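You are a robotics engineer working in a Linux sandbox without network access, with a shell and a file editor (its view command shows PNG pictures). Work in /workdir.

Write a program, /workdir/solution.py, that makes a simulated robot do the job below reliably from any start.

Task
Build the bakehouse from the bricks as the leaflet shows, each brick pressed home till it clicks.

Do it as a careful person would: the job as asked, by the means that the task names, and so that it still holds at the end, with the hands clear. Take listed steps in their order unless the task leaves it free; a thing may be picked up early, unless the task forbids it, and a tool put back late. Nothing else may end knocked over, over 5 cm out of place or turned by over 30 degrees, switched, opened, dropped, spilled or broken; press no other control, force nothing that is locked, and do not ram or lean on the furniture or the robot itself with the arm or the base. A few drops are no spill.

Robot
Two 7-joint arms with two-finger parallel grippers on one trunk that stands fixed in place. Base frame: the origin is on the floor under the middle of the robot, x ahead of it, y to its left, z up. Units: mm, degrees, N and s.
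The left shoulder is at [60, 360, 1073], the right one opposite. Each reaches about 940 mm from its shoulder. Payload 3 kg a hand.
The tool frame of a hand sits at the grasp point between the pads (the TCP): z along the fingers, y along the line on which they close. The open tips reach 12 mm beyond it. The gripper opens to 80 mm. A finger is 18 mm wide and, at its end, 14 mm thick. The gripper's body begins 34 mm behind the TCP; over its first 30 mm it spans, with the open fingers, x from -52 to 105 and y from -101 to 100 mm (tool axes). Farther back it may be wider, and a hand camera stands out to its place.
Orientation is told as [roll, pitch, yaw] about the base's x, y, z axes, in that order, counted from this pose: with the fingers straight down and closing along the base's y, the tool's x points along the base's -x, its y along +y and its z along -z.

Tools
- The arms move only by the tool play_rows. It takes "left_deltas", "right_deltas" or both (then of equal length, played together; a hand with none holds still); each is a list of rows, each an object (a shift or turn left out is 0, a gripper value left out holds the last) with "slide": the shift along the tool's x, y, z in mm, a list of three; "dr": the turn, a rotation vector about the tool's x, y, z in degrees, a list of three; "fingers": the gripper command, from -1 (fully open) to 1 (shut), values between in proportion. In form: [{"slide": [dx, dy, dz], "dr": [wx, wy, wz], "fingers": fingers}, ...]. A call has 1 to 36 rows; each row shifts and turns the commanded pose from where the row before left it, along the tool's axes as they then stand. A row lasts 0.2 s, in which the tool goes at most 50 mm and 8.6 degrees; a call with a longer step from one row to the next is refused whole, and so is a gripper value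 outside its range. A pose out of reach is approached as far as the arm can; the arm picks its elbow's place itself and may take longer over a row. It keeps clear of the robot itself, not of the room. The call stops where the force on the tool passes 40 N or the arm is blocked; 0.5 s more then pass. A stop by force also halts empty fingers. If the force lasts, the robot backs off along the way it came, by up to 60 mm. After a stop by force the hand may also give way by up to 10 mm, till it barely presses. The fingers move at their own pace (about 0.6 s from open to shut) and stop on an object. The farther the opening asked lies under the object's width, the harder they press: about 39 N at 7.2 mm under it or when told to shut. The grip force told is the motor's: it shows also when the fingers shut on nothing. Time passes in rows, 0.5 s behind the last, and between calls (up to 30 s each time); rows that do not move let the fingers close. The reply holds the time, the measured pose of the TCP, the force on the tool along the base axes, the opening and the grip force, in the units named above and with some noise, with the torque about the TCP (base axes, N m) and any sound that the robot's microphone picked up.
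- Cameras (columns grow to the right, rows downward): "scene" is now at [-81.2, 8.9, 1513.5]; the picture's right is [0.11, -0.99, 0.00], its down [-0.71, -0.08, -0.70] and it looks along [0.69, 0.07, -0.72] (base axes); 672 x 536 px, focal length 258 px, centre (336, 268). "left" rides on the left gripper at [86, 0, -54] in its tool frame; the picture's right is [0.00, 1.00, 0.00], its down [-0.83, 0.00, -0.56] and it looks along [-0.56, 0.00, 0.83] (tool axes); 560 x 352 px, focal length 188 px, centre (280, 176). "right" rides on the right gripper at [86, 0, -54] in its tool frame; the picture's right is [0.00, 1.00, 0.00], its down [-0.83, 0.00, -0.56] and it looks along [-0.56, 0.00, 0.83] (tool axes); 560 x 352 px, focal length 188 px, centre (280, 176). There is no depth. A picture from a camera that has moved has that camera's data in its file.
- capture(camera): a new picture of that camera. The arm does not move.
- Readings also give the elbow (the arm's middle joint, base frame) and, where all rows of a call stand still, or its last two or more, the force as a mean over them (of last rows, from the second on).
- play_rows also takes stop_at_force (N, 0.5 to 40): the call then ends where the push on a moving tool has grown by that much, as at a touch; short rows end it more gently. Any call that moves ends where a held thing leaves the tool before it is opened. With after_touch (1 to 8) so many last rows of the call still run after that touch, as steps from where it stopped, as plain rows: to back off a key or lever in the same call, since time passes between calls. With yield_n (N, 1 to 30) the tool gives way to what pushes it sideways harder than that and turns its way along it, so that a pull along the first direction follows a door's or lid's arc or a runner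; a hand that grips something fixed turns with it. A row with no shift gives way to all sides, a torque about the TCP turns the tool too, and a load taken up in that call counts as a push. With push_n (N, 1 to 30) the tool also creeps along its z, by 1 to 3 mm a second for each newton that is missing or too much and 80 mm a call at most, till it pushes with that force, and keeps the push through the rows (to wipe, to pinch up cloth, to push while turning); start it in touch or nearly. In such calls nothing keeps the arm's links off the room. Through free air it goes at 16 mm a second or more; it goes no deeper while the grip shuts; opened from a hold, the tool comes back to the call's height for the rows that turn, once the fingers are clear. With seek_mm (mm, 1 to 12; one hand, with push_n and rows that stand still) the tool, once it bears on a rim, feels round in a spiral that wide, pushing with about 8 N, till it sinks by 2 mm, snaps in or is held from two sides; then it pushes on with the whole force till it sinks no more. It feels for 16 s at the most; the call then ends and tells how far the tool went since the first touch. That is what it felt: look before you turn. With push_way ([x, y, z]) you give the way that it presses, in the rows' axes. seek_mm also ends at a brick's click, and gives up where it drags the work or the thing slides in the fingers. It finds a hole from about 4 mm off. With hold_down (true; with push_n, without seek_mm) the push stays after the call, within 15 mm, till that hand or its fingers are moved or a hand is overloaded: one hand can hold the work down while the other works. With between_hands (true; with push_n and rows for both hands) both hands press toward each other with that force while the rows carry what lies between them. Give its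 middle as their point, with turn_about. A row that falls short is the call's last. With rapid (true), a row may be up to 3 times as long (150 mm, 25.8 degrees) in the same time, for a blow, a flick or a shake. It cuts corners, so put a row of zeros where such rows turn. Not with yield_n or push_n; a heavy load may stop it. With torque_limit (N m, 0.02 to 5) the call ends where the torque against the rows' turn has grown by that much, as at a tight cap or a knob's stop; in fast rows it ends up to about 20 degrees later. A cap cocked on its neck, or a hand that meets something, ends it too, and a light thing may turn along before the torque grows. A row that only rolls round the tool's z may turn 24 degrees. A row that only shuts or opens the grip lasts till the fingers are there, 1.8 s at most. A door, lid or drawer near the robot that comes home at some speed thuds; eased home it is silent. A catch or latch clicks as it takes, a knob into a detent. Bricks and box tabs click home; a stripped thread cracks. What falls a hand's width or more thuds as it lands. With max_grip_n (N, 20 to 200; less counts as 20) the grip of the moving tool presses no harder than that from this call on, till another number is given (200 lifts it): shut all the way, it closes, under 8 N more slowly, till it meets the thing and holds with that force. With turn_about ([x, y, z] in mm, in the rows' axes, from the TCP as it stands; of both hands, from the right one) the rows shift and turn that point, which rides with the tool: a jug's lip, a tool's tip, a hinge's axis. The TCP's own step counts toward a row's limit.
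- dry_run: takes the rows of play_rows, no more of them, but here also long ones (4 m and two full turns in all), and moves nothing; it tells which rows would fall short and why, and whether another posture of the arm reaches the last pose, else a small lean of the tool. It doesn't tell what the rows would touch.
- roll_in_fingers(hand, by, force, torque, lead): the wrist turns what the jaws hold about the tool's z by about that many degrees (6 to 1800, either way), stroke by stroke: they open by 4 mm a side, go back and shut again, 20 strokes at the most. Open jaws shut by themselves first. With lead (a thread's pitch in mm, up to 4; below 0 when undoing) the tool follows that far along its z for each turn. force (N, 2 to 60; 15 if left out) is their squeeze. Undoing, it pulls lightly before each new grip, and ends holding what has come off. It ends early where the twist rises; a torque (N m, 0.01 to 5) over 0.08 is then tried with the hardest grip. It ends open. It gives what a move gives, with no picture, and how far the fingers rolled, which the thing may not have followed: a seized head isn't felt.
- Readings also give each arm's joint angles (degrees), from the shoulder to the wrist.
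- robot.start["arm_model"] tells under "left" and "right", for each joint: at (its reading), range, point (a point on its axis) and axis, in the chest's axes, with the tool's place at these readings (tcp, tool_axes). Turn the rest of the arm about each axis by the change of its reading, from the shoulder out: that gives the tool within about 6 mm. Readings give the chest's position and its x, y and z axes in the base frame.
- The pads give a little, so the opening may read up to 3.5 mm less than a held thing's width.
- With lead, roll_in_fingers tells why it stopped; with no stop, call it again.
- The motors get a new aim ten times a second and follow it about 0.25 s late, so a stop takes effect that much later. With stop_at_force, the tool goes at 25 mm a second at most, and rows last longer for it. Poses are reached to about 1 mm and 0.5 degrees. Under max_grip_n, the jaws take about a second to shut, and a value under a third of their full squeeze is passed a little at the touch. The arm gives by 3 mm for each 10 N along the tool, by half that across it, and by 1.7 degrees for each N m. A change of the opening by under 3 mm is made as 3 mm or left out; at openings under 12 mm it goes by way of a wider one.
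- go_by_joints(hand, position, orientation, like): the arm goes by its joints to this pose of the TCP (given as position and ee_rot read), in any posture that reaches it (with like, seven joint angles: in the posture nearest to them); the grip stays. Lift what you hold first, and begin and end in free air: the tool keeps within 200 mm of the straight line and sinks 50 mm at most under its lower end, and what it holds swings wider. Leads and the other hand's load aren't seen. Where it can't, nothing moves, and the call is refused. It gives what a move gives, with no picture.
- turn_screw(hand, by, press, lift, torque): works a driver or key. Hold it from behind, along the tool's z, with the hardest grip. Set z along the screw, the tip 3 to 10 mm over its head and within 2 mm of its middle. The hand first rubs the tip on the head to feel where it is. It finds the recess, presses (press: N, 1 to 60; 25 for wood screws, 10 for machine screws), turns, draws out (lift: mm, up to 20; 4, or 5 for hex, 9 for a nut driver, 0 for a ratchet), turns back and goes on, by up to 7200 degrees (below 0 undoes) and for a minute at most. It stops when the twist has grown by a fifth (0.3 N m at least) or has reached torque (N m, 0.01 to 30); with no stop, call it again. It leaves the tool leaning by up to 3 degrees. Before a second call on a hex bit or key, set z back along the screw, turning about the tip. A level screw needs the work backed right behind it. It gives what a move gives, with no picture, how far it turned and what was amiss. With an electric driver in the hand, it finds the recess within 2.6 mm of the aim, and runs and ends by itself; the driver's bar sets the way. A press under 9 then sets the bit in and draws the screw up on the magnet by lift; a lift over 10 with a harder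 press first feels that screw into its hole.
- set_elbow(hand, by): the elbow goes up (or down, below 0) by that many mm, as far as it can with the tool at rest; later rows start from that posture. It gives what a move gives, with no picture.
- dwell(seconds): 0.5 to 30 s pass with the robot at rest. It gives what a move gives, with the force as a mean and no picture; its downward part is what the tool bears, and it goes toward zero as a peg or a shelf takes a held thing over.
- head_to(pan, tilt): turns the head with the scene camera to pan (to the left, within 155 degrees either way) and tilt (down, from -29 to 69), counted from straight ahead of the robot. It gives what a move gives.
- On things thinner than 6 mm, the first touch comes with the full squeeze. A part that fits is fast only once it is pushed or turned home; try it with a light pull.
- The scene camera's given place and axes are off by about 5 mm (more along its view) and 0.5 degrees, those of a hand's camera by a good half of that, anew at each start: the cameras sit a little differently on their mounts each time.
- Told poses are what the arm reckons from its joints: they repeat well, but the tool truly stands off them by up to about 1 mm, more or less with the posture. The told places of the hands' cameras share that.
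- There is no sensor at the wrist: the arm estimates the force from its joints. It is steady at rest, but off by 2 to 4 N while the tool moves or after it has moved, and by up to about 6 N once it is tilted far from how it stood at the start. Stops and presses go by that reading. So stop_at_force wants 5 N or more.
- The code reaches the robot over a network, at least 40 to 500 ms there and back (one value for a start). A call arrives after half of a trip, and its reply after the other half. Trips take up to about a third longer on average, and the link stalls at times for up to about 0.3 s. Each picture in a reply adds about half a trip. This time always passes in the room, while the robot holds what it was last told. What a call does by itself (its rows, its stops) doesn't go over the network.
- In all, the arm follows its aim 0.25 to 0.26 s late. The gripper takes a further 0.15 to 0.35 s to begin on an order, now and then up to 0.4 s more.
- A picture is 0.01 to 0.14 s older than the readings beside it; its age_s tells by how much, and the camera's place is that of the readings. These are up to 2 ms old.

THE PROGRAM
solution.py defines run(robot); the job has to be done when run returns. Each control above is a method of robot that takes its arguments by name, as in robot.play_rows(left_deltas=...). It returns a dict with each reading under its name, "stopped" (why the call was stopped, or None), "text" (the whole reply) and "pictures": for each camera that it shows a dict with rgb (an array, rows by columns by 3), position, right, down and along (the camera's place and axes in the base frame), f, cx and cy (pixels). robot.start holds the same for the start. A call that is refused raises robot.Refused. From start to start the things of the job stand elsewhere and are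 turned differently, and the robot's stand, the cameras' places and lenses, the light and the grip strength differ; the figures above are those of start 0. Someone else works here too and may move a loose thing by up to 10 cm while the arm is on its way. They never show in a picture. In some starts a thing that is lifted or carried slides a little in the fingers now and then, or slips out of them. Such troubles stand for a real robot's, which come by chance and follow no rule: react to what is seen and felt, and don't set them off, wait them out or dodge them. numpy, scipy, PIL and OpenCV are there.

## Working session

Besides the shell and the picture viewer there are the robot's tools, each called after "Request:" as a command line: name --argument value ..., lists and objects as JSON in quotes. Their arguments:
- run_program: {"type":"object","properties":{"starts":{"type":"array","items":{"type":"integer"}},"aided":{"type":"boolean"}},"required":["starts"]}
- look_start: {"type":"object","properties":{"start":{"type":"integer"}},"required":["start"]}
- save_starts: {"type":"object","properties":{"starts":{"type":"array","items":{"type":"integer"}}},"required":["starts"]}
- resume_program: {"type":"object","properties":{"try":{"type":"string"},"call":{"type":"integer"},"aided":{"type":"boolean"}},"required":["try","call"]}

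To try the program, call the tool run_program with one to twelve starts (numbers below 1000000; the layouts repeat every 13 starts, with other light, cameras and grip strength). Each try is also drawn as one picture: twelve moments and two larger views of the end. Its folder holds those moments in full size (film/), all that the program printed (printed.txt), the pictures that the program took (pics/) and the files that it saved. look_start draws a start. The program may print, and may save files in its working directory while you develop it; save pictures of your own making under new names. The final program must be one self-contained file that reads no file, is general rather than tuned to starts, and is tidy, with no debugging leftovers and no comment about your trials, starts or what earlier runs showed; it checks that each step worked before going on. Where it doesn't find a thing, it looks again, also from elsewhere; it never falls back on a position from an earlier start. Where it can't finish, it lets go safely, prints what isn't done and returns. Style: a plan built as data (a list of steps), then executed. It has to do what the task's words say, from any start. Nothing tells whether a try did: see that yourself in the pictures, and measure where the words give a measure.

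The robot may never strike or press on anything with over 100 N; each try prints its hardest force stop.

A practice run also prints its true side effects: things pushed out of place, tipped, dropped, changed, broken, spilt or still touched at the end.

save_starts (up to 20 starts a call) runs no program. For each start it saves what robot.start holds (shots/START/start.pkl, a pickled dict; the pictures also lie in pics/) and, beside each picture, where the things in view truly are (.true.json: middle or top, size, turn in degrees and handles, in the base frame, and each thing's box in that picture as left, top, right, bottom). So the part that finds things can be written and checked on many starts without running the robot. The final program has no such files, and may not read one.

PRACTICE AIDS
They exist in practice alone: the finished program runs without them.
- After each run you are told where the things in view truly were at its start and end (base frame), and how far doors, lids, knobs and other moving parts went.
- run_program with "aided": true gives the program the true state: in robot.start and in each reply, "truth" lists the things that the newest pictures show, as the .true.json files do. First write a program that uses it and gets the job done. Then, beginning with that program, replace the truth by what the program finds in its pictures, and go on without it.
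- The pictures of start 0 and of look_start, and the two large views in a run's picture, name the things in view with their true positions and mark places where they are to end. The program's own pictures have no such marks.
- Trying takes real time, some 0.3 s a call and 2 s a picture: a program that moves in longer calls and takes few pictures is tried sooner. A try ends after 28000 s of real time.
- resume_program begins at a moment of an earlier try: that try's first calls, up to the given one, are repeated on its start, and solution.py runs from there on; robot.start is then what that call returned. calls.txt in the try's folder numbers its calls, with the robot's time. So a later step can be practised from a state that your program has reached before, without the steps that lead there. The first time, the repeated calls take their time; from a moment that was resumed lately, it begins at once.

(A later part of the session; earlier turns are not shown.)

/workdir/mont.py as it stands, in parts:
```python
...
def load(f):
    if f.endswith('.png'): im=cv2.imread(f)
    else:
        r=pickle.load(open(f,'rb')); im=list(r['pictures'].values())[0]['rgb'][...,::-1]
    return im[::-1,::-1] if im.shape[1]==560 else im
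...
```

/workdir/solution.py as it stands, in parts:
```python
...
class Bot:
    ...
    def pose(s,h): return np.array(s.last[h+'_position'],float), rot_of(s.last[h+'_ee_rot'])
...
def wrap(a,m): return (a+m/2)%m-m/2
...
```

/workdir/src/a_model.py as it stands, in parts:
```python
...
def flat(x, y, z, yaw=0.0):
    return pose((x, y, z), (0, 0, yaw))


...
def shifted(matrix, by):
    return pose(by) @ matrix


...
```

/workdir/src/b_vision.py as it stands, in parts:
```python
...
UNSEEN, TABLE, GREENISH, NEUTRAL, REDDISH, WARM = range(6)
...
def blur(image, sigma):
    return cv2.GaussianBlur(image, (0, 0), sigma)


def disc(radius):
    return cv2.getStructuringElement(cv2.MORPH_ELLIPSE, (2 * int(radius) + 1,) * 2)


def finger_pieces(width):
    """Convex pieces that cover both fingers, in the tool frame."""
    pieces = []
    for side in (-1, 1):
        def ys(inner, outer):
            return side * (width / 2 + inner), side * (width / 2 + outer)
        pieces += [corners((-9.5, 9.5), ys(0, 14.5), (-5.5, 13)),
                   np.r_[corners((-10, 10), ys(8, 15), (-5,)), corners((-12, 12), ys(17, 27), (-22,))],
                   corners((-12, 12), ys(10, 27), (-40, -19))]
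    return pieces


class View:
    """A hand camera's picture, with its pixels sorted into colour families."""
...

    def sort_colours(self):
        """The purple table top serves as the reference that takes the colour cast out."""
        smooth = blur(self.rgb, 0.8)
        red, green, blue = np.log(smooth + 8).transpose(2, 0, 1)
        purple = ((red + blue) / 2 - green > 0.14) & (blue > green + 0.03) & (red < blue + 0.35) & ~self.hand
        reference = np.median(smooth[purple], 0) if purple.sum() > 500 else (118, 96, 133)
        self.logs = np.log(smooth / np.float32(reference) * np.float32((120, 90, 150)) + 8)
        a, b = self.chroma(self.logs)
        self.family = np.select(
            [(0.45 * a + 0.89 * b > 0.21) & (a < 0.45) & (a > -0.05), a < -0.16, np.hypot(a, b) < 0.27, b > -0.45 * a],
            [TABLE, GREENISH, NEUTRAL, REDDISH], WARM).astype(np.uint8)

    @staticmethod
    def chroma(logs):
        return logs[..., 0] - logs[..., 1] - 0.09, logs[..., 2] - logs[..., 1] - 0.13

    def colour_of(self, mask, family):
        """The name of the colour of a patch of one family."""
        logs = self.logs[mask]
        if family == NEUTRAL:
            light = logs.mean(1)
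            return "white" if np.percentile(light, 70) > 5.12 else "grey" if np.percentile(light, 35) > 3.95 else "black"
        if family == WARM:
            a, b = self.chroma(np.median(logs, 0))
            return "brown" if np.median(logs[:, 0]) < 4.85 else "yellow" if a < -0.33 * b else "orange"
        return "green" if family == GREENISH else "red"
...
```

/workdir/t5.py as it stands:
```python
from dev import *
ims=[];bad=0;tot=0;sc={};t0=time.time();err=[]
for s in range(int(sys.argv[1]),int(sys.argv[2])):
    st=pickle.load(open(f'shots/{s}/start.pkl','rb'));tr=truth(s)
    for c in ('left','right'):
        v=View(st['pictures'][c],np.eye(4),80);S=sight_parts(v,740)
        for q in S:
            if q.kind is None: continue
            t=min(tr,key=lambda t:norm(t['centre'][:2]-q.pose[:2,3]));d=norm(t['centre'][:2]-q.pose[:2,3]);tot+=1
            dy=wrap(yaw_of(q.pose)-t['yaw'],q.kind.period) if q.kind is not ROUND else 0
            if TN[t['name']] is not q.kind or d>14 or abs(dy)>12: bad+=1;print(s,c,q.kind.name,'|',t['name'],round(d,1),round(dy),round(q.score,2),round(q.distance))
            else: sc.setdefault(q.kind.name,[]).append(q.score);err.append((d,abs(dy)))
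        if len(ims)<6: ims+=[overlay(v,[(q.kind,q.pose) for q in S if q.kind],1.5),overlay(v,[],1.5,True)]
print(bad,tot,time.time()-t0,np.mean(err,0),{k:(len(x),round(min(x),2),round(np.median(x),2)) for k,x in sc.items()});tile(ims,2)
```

View /workdir/pics/a.png

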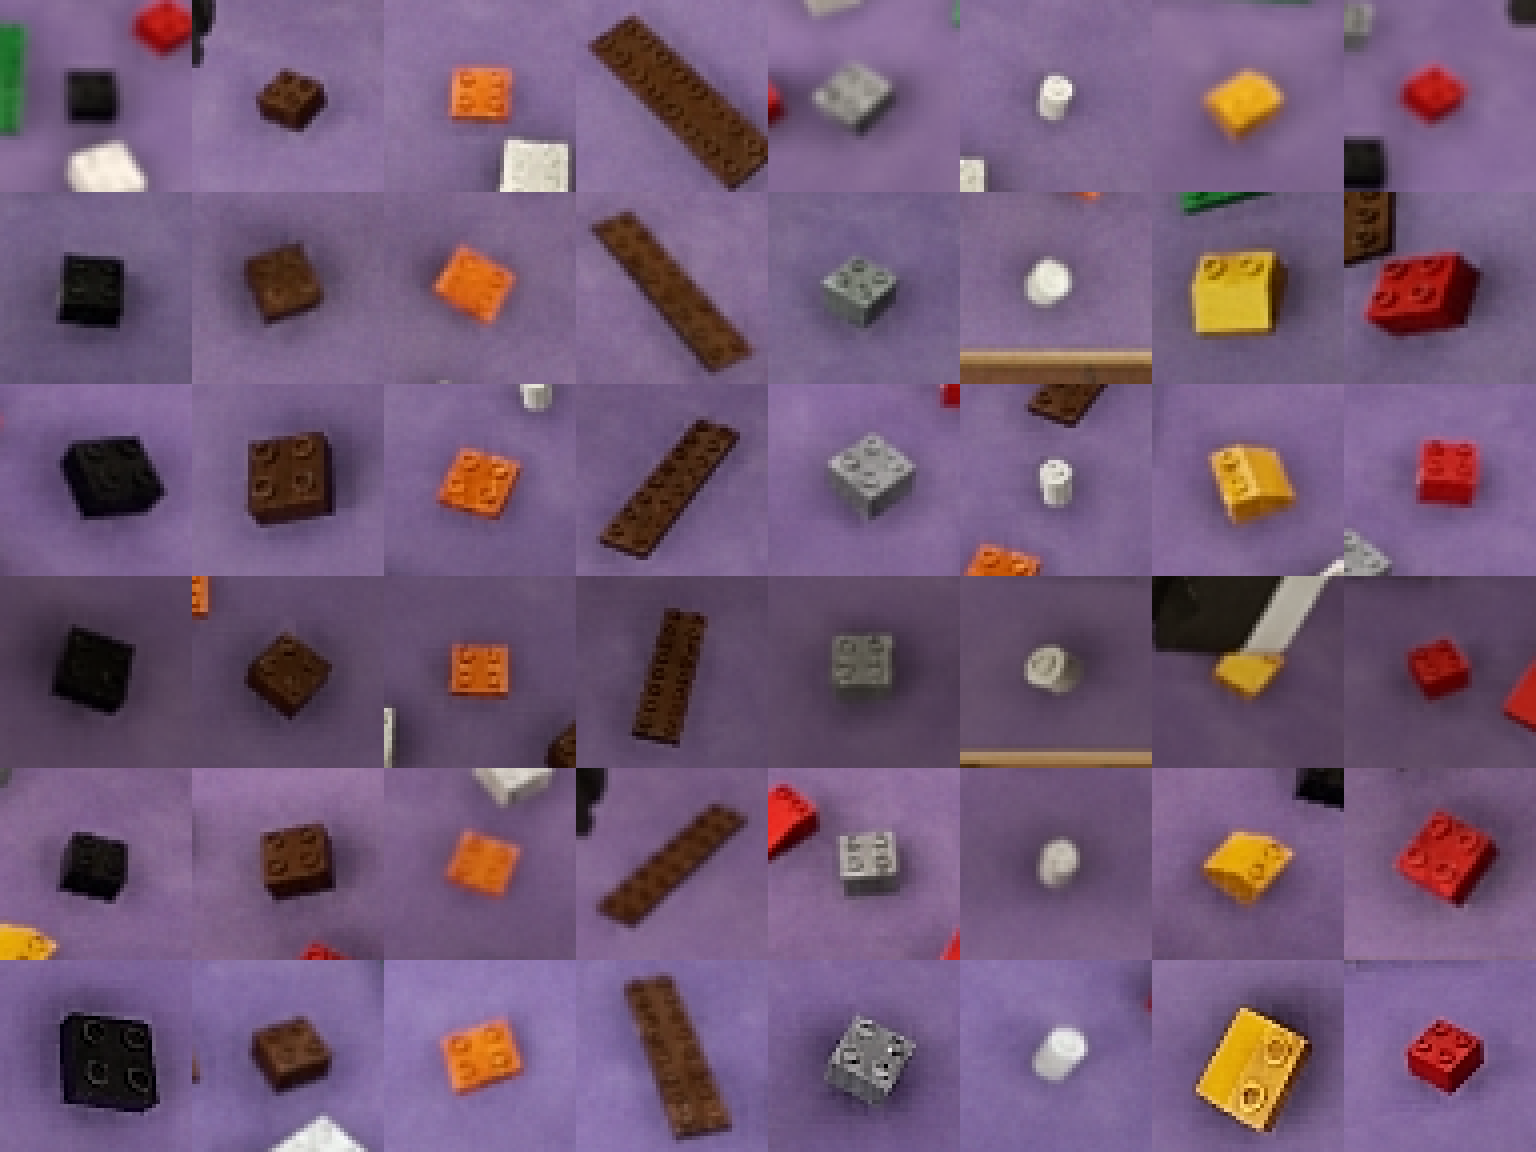

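```bash
cd /workdir && python - <<'E'
s=open('src/b_vision.py').read()
a=s.index('    def sort_colours(self):');b=s.index('    @staticmethod')
s=s[:a]+'''    def sort_colours(self):
        """The purple table top serves as the reference that takes the colour cast out. A blurred
        edge pixel goes to the table or to the part, whichever makes up most of its colour."""
        smooth = blur(self.rgb, 0.6)
        red, green, blue = np.log(smooth + 8).transpose(2, 0, 1)
        purple = ((red + blue) / 2 - green > 0.14) & (blue > green + 0.03) & (red < blue + 0.35) & ~self.hand
        reference = np.median(smooth[purple], 0) if purple.sum() > 500 else (118, 96, 133)
        smooth = smooth / np.float32(reference) * np.float32((120, 90, 150))
        self.logs = np.log(smooth + 8)
        other = (self.families(self.logs) != TABLE) | (smooth[..., 2] < 45)
        other = cv2.morphologyEx(other.astype(np.uint8), cv2.MORPH_OPEN, disc(1))
        near = cv2.dilate(other, disc(3)) > 0
        ground = weighted_blur(smooth, ~near + 1e-4 * (other == 0), 4)
        part = weighted_blur(smooth, other * norm(smooth - ground, axis=-1) ** 2, 1.3)
        share = ((smooth - ground) * (part - ground)).sum(-1) / (norm(part - ground, axis=-1) ** 2 + 1)
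        core = cv2.erode(other, disc(2)) > 0
        self.family = np.where(core, self.families(self.logs),
                               np.where(near & (share > 0.5), self.families(np.log(part + 8)), TABLE)).astype(np.uint8)

    def families(self, logs):
        a, b = self.chroma(logs)
        return np.select([logs.max(-1) < 3.6, (0.45 * a + 0.89 * b > 0.21) & (a < 0.45) & (a > -0.05), a < -0.16,
                          np.hypot(a, b) < 0.27, b > -0.45 * a], [NEUTRAL, TABLE, GREENISH, NEUTRAL, REDDISH], WARM)

'''+s[b:]
s=s.replace('''def disc(radius):''','''def weighted_blur(image, weight, sigma):
    weight = weight.astype(np.float32)
    return blur(image * weight[..., None], sigma) / (blur(weight, sigma)[..., None] + 1e-12)


def disc(radius):''')
open('src/b_vision.py','w').write(s)
E
python t5.py 0 13
```

```text
0 left red slope | red two-by-two brick 9.3 -3 0.88 767
0 right grey brick | grey two-by-two brick 5.1 -25 0.84 608
0 right red slope | red two-by-two brick 7.4 8 0.88 569
0 right red brick | red two-by-three sloped brick 7.3 12 0.88 508
1 left grey brick | grey two-by-two brick 3.5 -19 0.88 715
2 left red slope | red two-by-two brick 10.1 158 0.87 694
2 left orange plate | yellow two-by-two sloped brick 3.7 3 0.87 531
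2 right red slope | red two-by-two brick 8.1 -179 0.87 477
2 right orange plate | yellow two-by-two sloped brick 1.4 3 0.85 411
3 right red slope | red two-by-two brick 7.5 173 0.89 505
4 right grey brick | grey two-by-two brick 4.2 14 0.87 571
4 right grey brick | grey two-by-two brick 0.5 -19 0.86 511
5 left grey brick | grey two-by-two brick 15.0 6 0.95 682
5 left red brick | red two-by-three sloped brick 7.4 8 0.93 451
5 right red slope | red two-by-two brick 9.4 -174 0.87 523
7 left red slope | red two-by-two brick 5.6 94 0.9 610
8 left orange plate | yellow two-by-two sloped brick 1.8 -3 0.88 557
9 left orange plate | yellow two-by-two sloped brick 4.0 -36 0.8 821
9 right white brick | white two-by-two brick 22.5 4 0.83 734
9 right orange plate | orange two-by-two building plate 28.4 3 0.77 843
10 left black brick | black two-by-two brick 14.7 -5 0.8 598
10 left grey brick | grey two-by-two brick 14.2 2 0.87 555
10 left white arch | white two-by-six arch brick 14.8 1 0.84 612
10 left orange plate | yellow two-by-two sloped brick 15.6 18 0.81 727
10 right black brick | black two-by-two brick 6.0 14 0.74 513
10 right orange plate | yellow two-by-two sloped brick 4.2 0 0.87 466
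11 left orange plate | yellow two-by-two sloped brick 2.5 -1 0.89 648
12 right white round brick | white round brick 14.3 0 0.8 718
12 right white brick | white two-by-two brick 18.3 0 0.9 681
29 288 29.549232721328735 [4.23 2.01] {'green base plate': (14, np.float64(0.92), np.float64(0.96)), 'grey brick': (36, np.float64(0.81), np.float64(0.88)), 'black brick': (17, np.float64(0.71), np.float64(0.84)), 'white round brick': (19, np.float64(0.7), np.float64(0.79)), 'white brick': (47, np.float64(0.78), np.float64(0.87)), 'red slope': (41, np.float64(0.88), np.float64(0.93)), 'orange plate': (21, np.float64(0.74), np.float64(0.88)), 'long brown plate': (18, np.float64(0.61), np.float64(0.78)), 'yellow slope': (14, np.float64(0.9), np.float64(0.93)), 'white arch': (13, np.float64(0.71), np.float64(0.77)), 'red brick': (15, np.float64(0.85), np.float64(0.9)), 'brown brick': (4, np.float64(0.62), np.float64(0.65))}
```

View /workdir/pics/a.png

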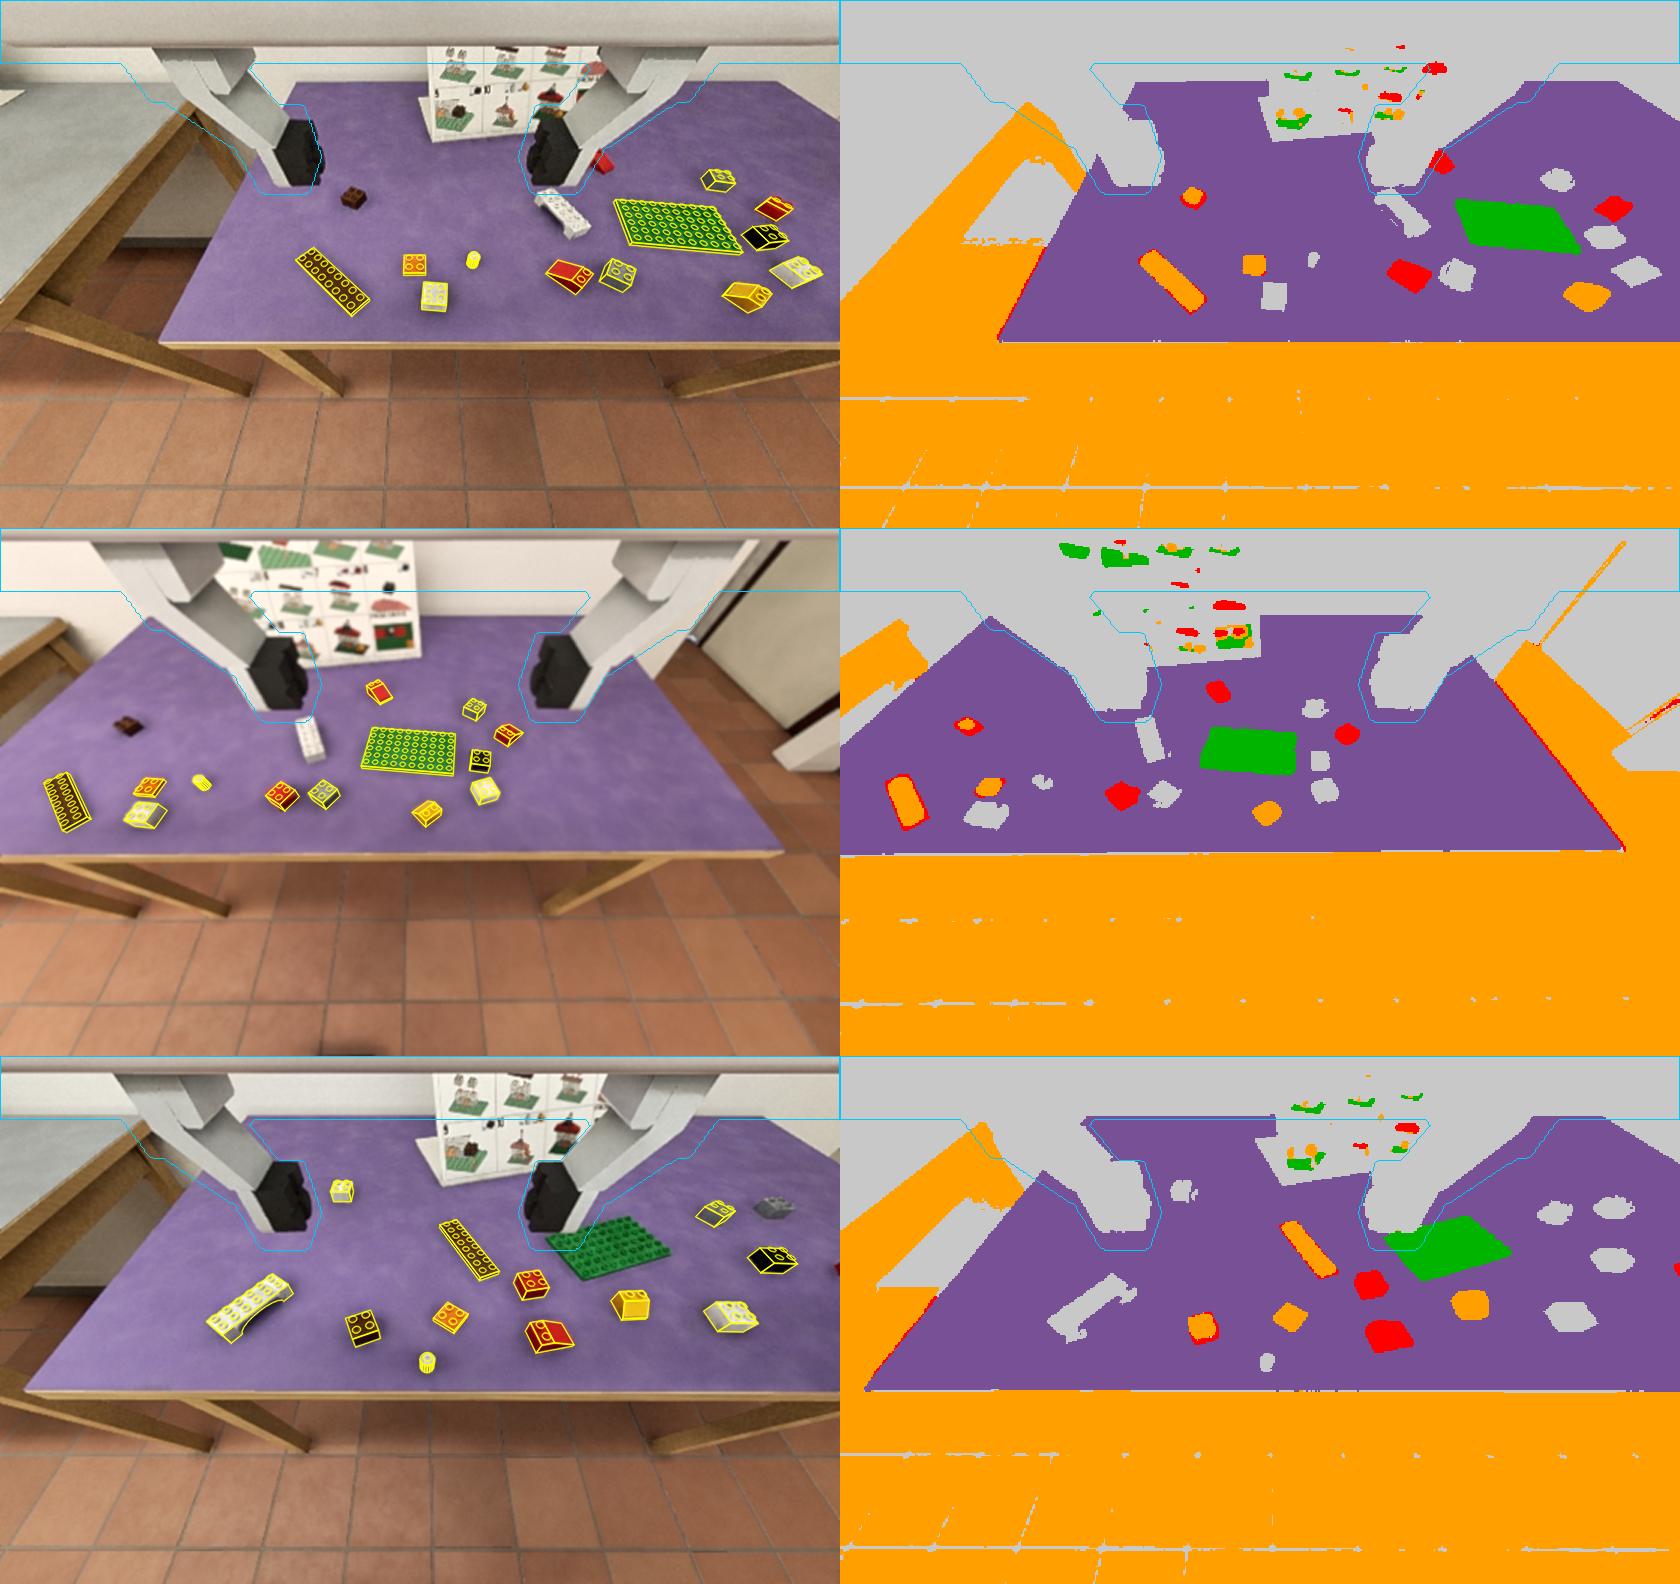

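```bash
cd /workdir && python - <<'E'
s=open('src/b_vision.py').read()
a=s.index('        other = (self.families(self.logs)');b=s.index('    def families(')
s=s[:a]+'''        family = self.families(self.logs)
        other = opened(family != TABLE, 1)
        near = grown(other, 3)
        ground = weighted_blur(smooth, ~near + 1e-4 * ~other, 4)
        part = weighted_blur(smooth, other * norm(smooth - ground, axis=-1) ** 2, 1.3)
        share = ((smooth - ground) * (part - ground)).sum(-1) / (norm(part - ground, axis=-1) ** 2 + 1)
        on_top = ~grown(~other, 1) | other & (share > 0.3) | near & (share > 0.5)
        gaps = [cv2.distanceTransform(np.uint8(~opened(family == f, 2 if f == REDDISH else 1)), cv2.DIST_L2, 3)
                for f in range(GREENISH, WARM + 1)]
        self.family = np.where(on_top, GREENISH + np.argmin(gaps, 0), TABLE).astype(np.uint8)

'''+s[b:]
s=s.replace('''def finger_pieces(''','''def grown(mask, radius):
    return cv2.dilate(np.uint8(mask), disc(radius)) > 0


def opened(mask, radius):
    return cv2.morphologyEx(np.uint8(mask), cv2.MORPH_OPEN, disc(radius)) > 0


def finger_pieces(''',1)
s=s.replace("logs.max(-1) < 3.6, (0.45","logs.max(-1) < 3.6, (logs[..., 2] > 3.9) & (0.45")
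s=s.replace("np.hypot(a, b) < 0.27, b > -0.45 * a]","(np.hypot(a, b) < 0.27) | (b > a), b > -0.45 * a]")
open('src/b_vision.py','w').write(s)
E
python t5.py 13 26 | tail -22
```

```text
13 right grey brick | grey two-by-two brick 2.9 20 0.86 502
13 right red brick | red two-by-three sloped brick 8.9 -8 0.92 470
13 right yellow slope | yellow two-by-two sloped brick 3.0 -171 0.87 363
14 right grey brick | grey two-by-two brick 4.4 16 0.87 502
15 right long brown plate | brown two-by-eight building plate 14.2 1 0.75 790
16 left black brick | black two-by-two brick 14.7 -11 0.84 656
17 right grey brick | grey two-by-two brick 2.5 13 0.92 527
17 right grey brick | grey two-by-two brick 6.3 15 0.82 447
18 right grey brick | grey two-by-two brick 4.5 -18 0.87 454
18 right brown brick | brown two-by-two brick 3.0 18 0.62 581
18 right yellow slope | yellow two-by-two sloped brick 3.7 87 0.87 381
21 left orange plate | yellow two-by-two sloped brick 4.5 3 0.77 605
21 right red slope | red two-by-two brick 9.8 -83 0.9 523
21 right orange plate | yellow two-by-two sloped brick 1.8 -1 0.83 500
22 right red brick | red two-by-three sloped brick 3.8 -11 0.92 492
22 right orange plate | yellow two-by-two sloped brick 3.1 -6 0.88 528
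23 left orange plate | yellow two-by-two sloped brick 3.9 20 0.75 738
23 right grey brick | grey two-by-two brick 2.0 13 0.85 515
23 right orange plate | yellow two-by-two sloped brick 1.5 -8 0.86 479
24 right red brick | red two-by-three sloped brick 11.6 -7 0.9 463
24 right yellow slope | yellow two-by-two sloped brick 4.1 -93 0.88 350
21 309 23.64854407310486 [4.5  1.87] {'green base plate': (14, np.float64(0.93), np.float64(0.97)), 'grey brick': (40, np.float64(0.83), np.float64(0.91)), 'white arch': (16, np.float64(0.8), np.float64(0.85)), 'black brick': (19, np.float64(0.77), np.float64(0.82)), 'white round brick': (25, np.float64(0.67), np.float64(0.85)), 'white brick': (44, np.float64(0.85), np.float64(0.91)), 'red brick': (20, np.float64(0.88), np.float64(0.93)), 'red slope': (36, np.float64(0.85), np.float64(0.9)), 'brown brick': (19, np.float64(0.61), np.float64(0.85)), 'orange plate': (22, np.float64(0.82), np.float64(0.92)), 'long brown plate': (21, np.float64(0.74), np.float64(0.87)), 'yellow slope': (12, np.float64(0.91), np.float64(0.93))}
```

View /workdir/pics/a.png

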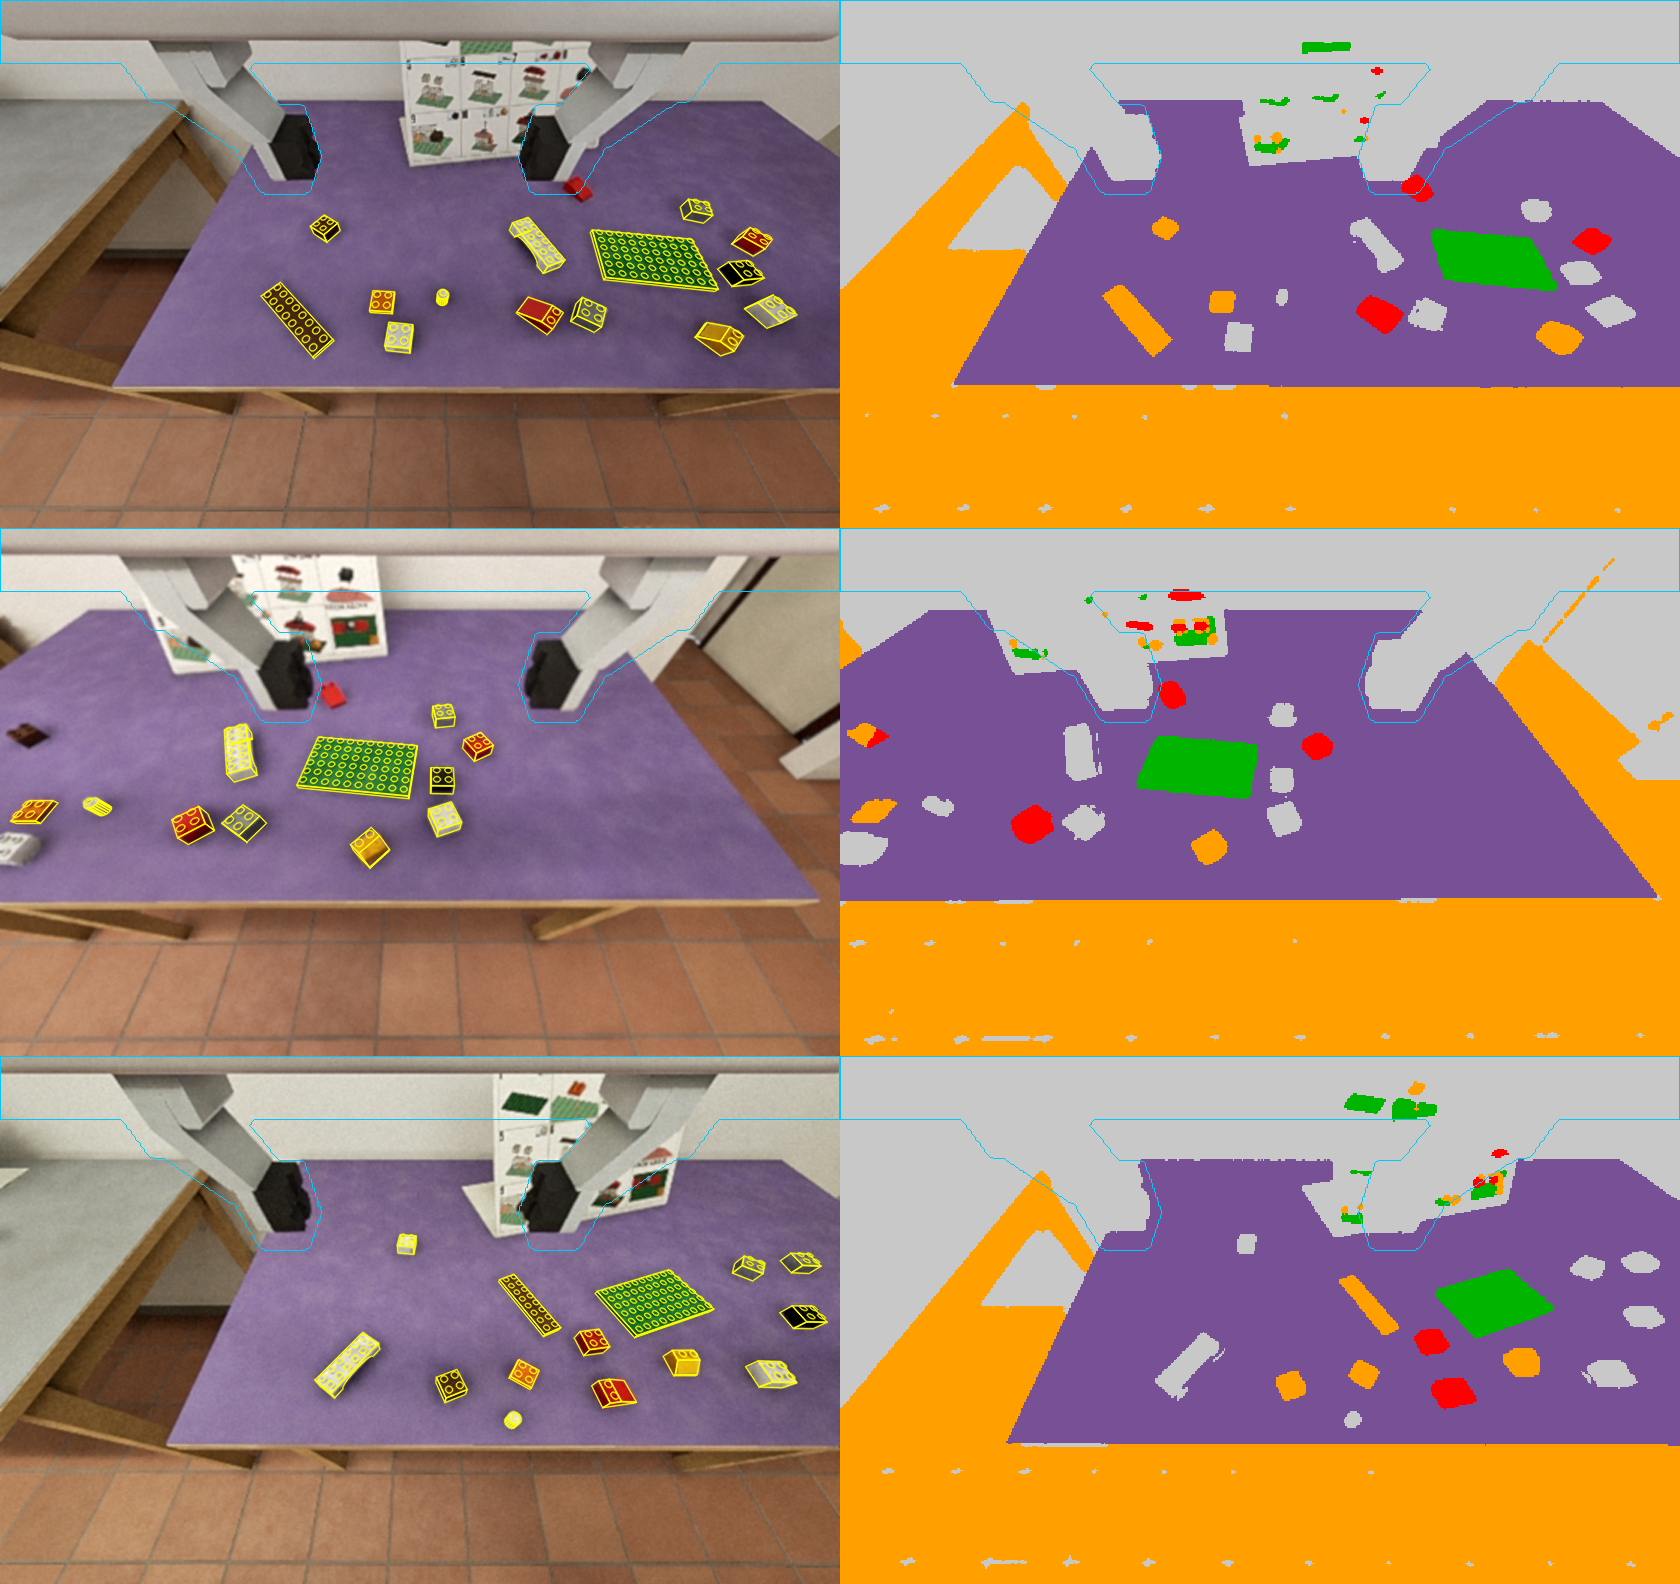

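```bash
cd /workdir && python - <<'E'
import pickle
s=pickle.load(open('shots/3/start.pkl','rb'))
print([k for k in s]); print(s['chest position'], [ (k,type(v)) for k,v in s['pictures']['left'].items()])
import glob
print(sorted({tuple(pickle.load(open(f,'rb'))['chest position']) for f in glob.glob('shots/*/start.pkl')})[::6])
print([(j['range']) for j in s['arm_model']['left']['joints']] if 'joints' in s['arm_model']['left'] else s['arm_model']['left'])
E
cat > src/c_arm.py <<'E'
# ------------------------------------------------------------------------------------------
# The arms

DOWN = pose(turn=(0, 180, 0))
OPEN, SHUT, TIP = 80.0, 0.0, 12.5
ROW_SHIFT, ROW_TURN, ROWS_PER_CALL = 45.0, 8.0, 36


class Trouble(Exception):
    """A move or a check failed; the step may be tried again."""


def hand_pose(xyz, yaw, tilt=0.0):
    """At yaw 0 the camera is on the robot's side of the fingers; a tilt raises the camera."""
    return flat(*xyz, yaw) @ pose(turn=(0, tilt, 0)) @ DOWN


def yaw_and_lean(tool):
    """Splits a hand's orientation into a turn about the vertical and a lean in the turned axes."""
    turn = Rotation.from_matrix((tool @ DOWN)[:3, :3])
    _, _, z, w = turn.as_quat()
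    yaw = np.degrees(2 * np.arctan2(z, w))
    return yaw, (Rotation.from_euler("z", -yaw, degrees=True) * turn).as_rotvec(degrees=True)


class Arm:
    """One arm with its gripper and its camera. aim is the pose that it was last told."""

    WRIST_REACH, ROLL_MIDDLE, ROLL_RANGE = 705.0, -45.0, 143.0

    def __init__(self, robot, side):
        self.robot, self.side = robot, side
        self.sign = 1 if side == "left" else -1
        self.shoulder = np.add(robot.start["chest position"], (60, 360 * self.sign, 0))
        self.mount = np.eye(4)
        self.reply = robot.start
        self.aim = self.tool

    @property
    def tool(self):
        turn = Rotation.from_euler("xyz", self.reply[self.side + "_ee_rot"], degrees=True)
        return pose(self.reply[self.side + "_position"], turn.as_rotvec(degrees=True)) @ DOWN

    @property
    def width(self):
        return self.reply[self.side + "_width"]

    @property
    def clicked(self):
        return any("heard" in line and "click" in line for line in self.reply["text"].splitlines())

    def azimuth(self, point):
        return np.degrees(np.arctan2(point[1] - self.shoulder[1], point[0] - self.shoulder[0]))

    def roll(self, tool):
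        """How far the last joint stands from the middle of its range."""
        return wrap(self.sign * (yaw_and_lean(tool)[0] - self.azimuth(tool[:3, 3])) - self.ROLL_MIDDLE)

    def spare_reach(self, tool):
        flange = tool[:3, 3] - 207 * tool[:3, 2] - self.shoulder
        along = flange @ tool[:3, 2]
        return self.WRIST_REACH - np.hypot(norm(flange - along * tool[:3, 2]) - 88, along)

    def reaches(self, tool):
        return self.spare_reach(tool) >= 0 and abs(self.roll(tool)) <= self.ROLL_RANGE

    def drawn_in(self, tool):
        """The pose, shifted toward the shoulder if it lies beyond reach."""
        inward = np.r_[(self.shoulder - tool[:3, 3])[:2], 0]
        while self.spare_reach(tool) < 0:
            tool = shifted(tool, 3 * inward / norm(inward))
        return tool

    def way(self, start, goal, step=ROW_SHIFT):
        """Poses from start to goal, one a row, turning the way that the last joint allows."""
        (yaw, lean), (_, last_lean) = yaw_and_lean(start), yaw_and_lean(goal)
        swing = self.azimuth(goal[:3, 3]) - self.azimuth(start[:3, 3])
        turn = self.sign * (self.roll(goal) - self.roll(start)) + swing
        shift = goal[:3, 3] - start[:3, 3]
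        count = int(max(norm(shift) / step, np.hypot(turn, norm(last_lean - lean)) / ROW_TURN)) + 1
        return [flat(*(start[:3, 3] + s * shift), yaw + s * turn) @ pose(turn=lean + s * (last_lean - lean)) @ DOWN
                for s in np.arange(1, count + 1) / count]

    def play(self, poses, width=None, **options):
        """Runs through poses, one a row; tells whether the hand ended where it was aimed."""
        for first in range(0, len(poses), ROWS_PER_CALL):
            rows = []
            for goal in poses[first:first + ROWS_PER_CALL]:
                step = six(inv(self.aim) @ goal)
                rows.append({"slide": step[:3].tolist(), "dr": step[3:].tolist()})
                self.aim = goal
            if width is not None:
                rows[0]["fingers"] = float(np.clip(1 - width / 40, -1, 1))
            self.reply = self.robot.play_rows(**{self.side + "_deltas": rows}, **options)
            off = six(inv(self.aim) @ self.tool)
            if self.reply["stopped"] or norm(off[:3]) > 2 or norm(off[3:]) > 1.5:
                self.aim = self.tool
                return False
        return True

    def move(self, *goals, width=None, step=ROW_SHIFT):
        """Goes through free air by way of the goals; falling short once is made up for."""
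        poses = []
        for goal in goals:
            poses += self.way(poses[-1] if poses else self.aim, goal, step)
        if self.play(poses, width):
            return
        if not self.reply["stopped"]:
            if len(poses) > ROWS_PER_CALL or norm(self.aim[:3, 3] - goals[-1][:3, 3]) < 25:
                self.play(self.way(self.aim, goals[-1], step))
            if norm(six(inv(goals[-1]) @ self.tool)) < 6:
                return
        raise Trouble(f"the {self.side} hand didn't get where it was sent")

    def set_fingers(self, width):
        self.play([self.aim] * 3, width)

    def look(self):
        return View(self.robot.capture(camera=self.side)["pictures"][self.side], self.mount, self.width)
E
cat > build.sh <<'E'
#!/bin/bash
# usage: build.sh [extra files...]
cd /workdir
python - "$@" <<'P'
import glob,sys
parts=[open(f).read().strip('\n') for f in sorted(glob.glob('src/[a-y]_*.py'))+sys.argv[1:]]
open('solution.py','w').write('\n\n\n'.join(parts)+'\n')
P
python -m py_compile solution.py
E
chmod +x build.sh; mkdir -p probes; cat > probes/p1.py <<'E'
import pickle
def run(robot):
    arms=[Arm(robot,s) for s in ('left','right')]
    n=[0]
    def shot(a,tag):
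        r=robot.capture(camera=a.side)
        pickle.dump(dict(pic=r['pictures'][a.side],width=a.width,side=a.side,truth=r.get('truth'),tag=tag),open(f'v{n[0]:03d}.pkl','wb'));n[0]+=1
        return r.get('truth')
    for a in arms:
        a.move(hand_pose((480,480*a.sign,1000),0))
    for a in arms:
        things={}
        for y in (450,270,90):
            a.move(hand_pose((660,y*a.sign,915),180,35),width=0)
            print(a.side,a.reply[a.side+'_joint angles'],round(a.roll(a.aim)-45))
            for t in shot(a,'survey'): things[(t['name'],tuple(t['centre']))]=t
        for t in things.values():
            c=np.array(t['centre'],float)
            if c[1]*a.sign<0 or 'leaf' in t['name'] or 'table' in t['name'] or c[2]>760: continue
            c[2]=810
            opts=[hand_pose(c,t['yaw']+k,tilt) for tilt in (0,25,40) for k in (0,180,90,270)]
            opts=[o for o in opts if a.reaches(o)]
            if not opts: print('unreachable',t['name']);continue
            a.move(opts[0],width=60)
            print(t['name'][:22],a.reply[a.side+'_joint angles'],round(a.roll(a.aim)-45),round(a.spare_reach(a.aim)),six(inv(a.aim)@a.tool).round(1))
            shot(a,t['name'])
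        a.move(shifted(a.aim,(0,0,60)),hand_pose((480,480*a.sign,1000),0))
E
./build.sh probes/p1.py
```

```text
['stopped', 'text', 't', 'left_position', 'left_ee_rot', 'left_wrist_force', 'left_torque', 'left_width', 'left_finger_force', 'left_joint angles', 'left_elbow', 'right_position', 'right_ee_rot', 'right_wrist_force', 'right_torque', 'right_width', 'right_finger_force', 'right_joint angles', 'right_elbow', 'chest position', 'chest axes', 'head pan, tilt', 'pictures', 'arm_model']
[0.1, -0.2, 1073.0] [('position', <class 'numpy.ndarray'>), ('right', <class 'numpy.ndarray'>), ('down', <class 'numpy.ndarray'>), ('along', <class 'numpy.ndarray'>), ('f', <class 'float'>), ('cx', <class 'float'>), ('cy', <class 'float'>), ('age_s', <class 'float'>), ('rgb', <class 'numpy.ndarray'>)]
[(-0.3, 0.0, 1073.2), (-0.1, -0.1, 1072.9), (-0.0, -0.2, 1073.1), (0.0, 0.1, 1073.0), (0.1, -0.0, 1072.9), (0.2, 0.0, 1073.0)]
{'at': [10.96, 2.9, 4.83, 118.2, -0.33, 58.89, 15.94], 'range': [[-164.0, 164.0], [-99.0, 99.0], [-164.0, 164.0], [6.0, 174.0], [-164.0, 164.0], [-33.0, 179.0], [-209.0, 119.0]], 'point': [[60.0, 360.0, 0.0], [60.0, 360.0, 0.0], [75.7, 357.0, 315.6], [155.0, 334.5, 311.4], [512.3, 233.0, 183.9], [512.3, 233.0, 183.9], [596.9, 208.8, 76.9]], 'axis': [[0.0, 0.0, -1.0], [0.1902, 0.9817, 0.0], [-0.0496, 0.0096, -0.9987], [0.272, 0.9623, -0.0043], [-0.8235, 0.2351, 0.5162], [0.2749, 0.9615, 0.0007], [-0.0007, -0.0005, 1.0]], 'slides': [False, False, False, False, False, False, False], 'tcp': [597.0, 208.9, -23.1], 'tool_axes': [[-1.0, 0.0004, -0.0007], [0.0004, 1.0, 0.0005], [0.0007, 0.0005, -1.0]]}
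```

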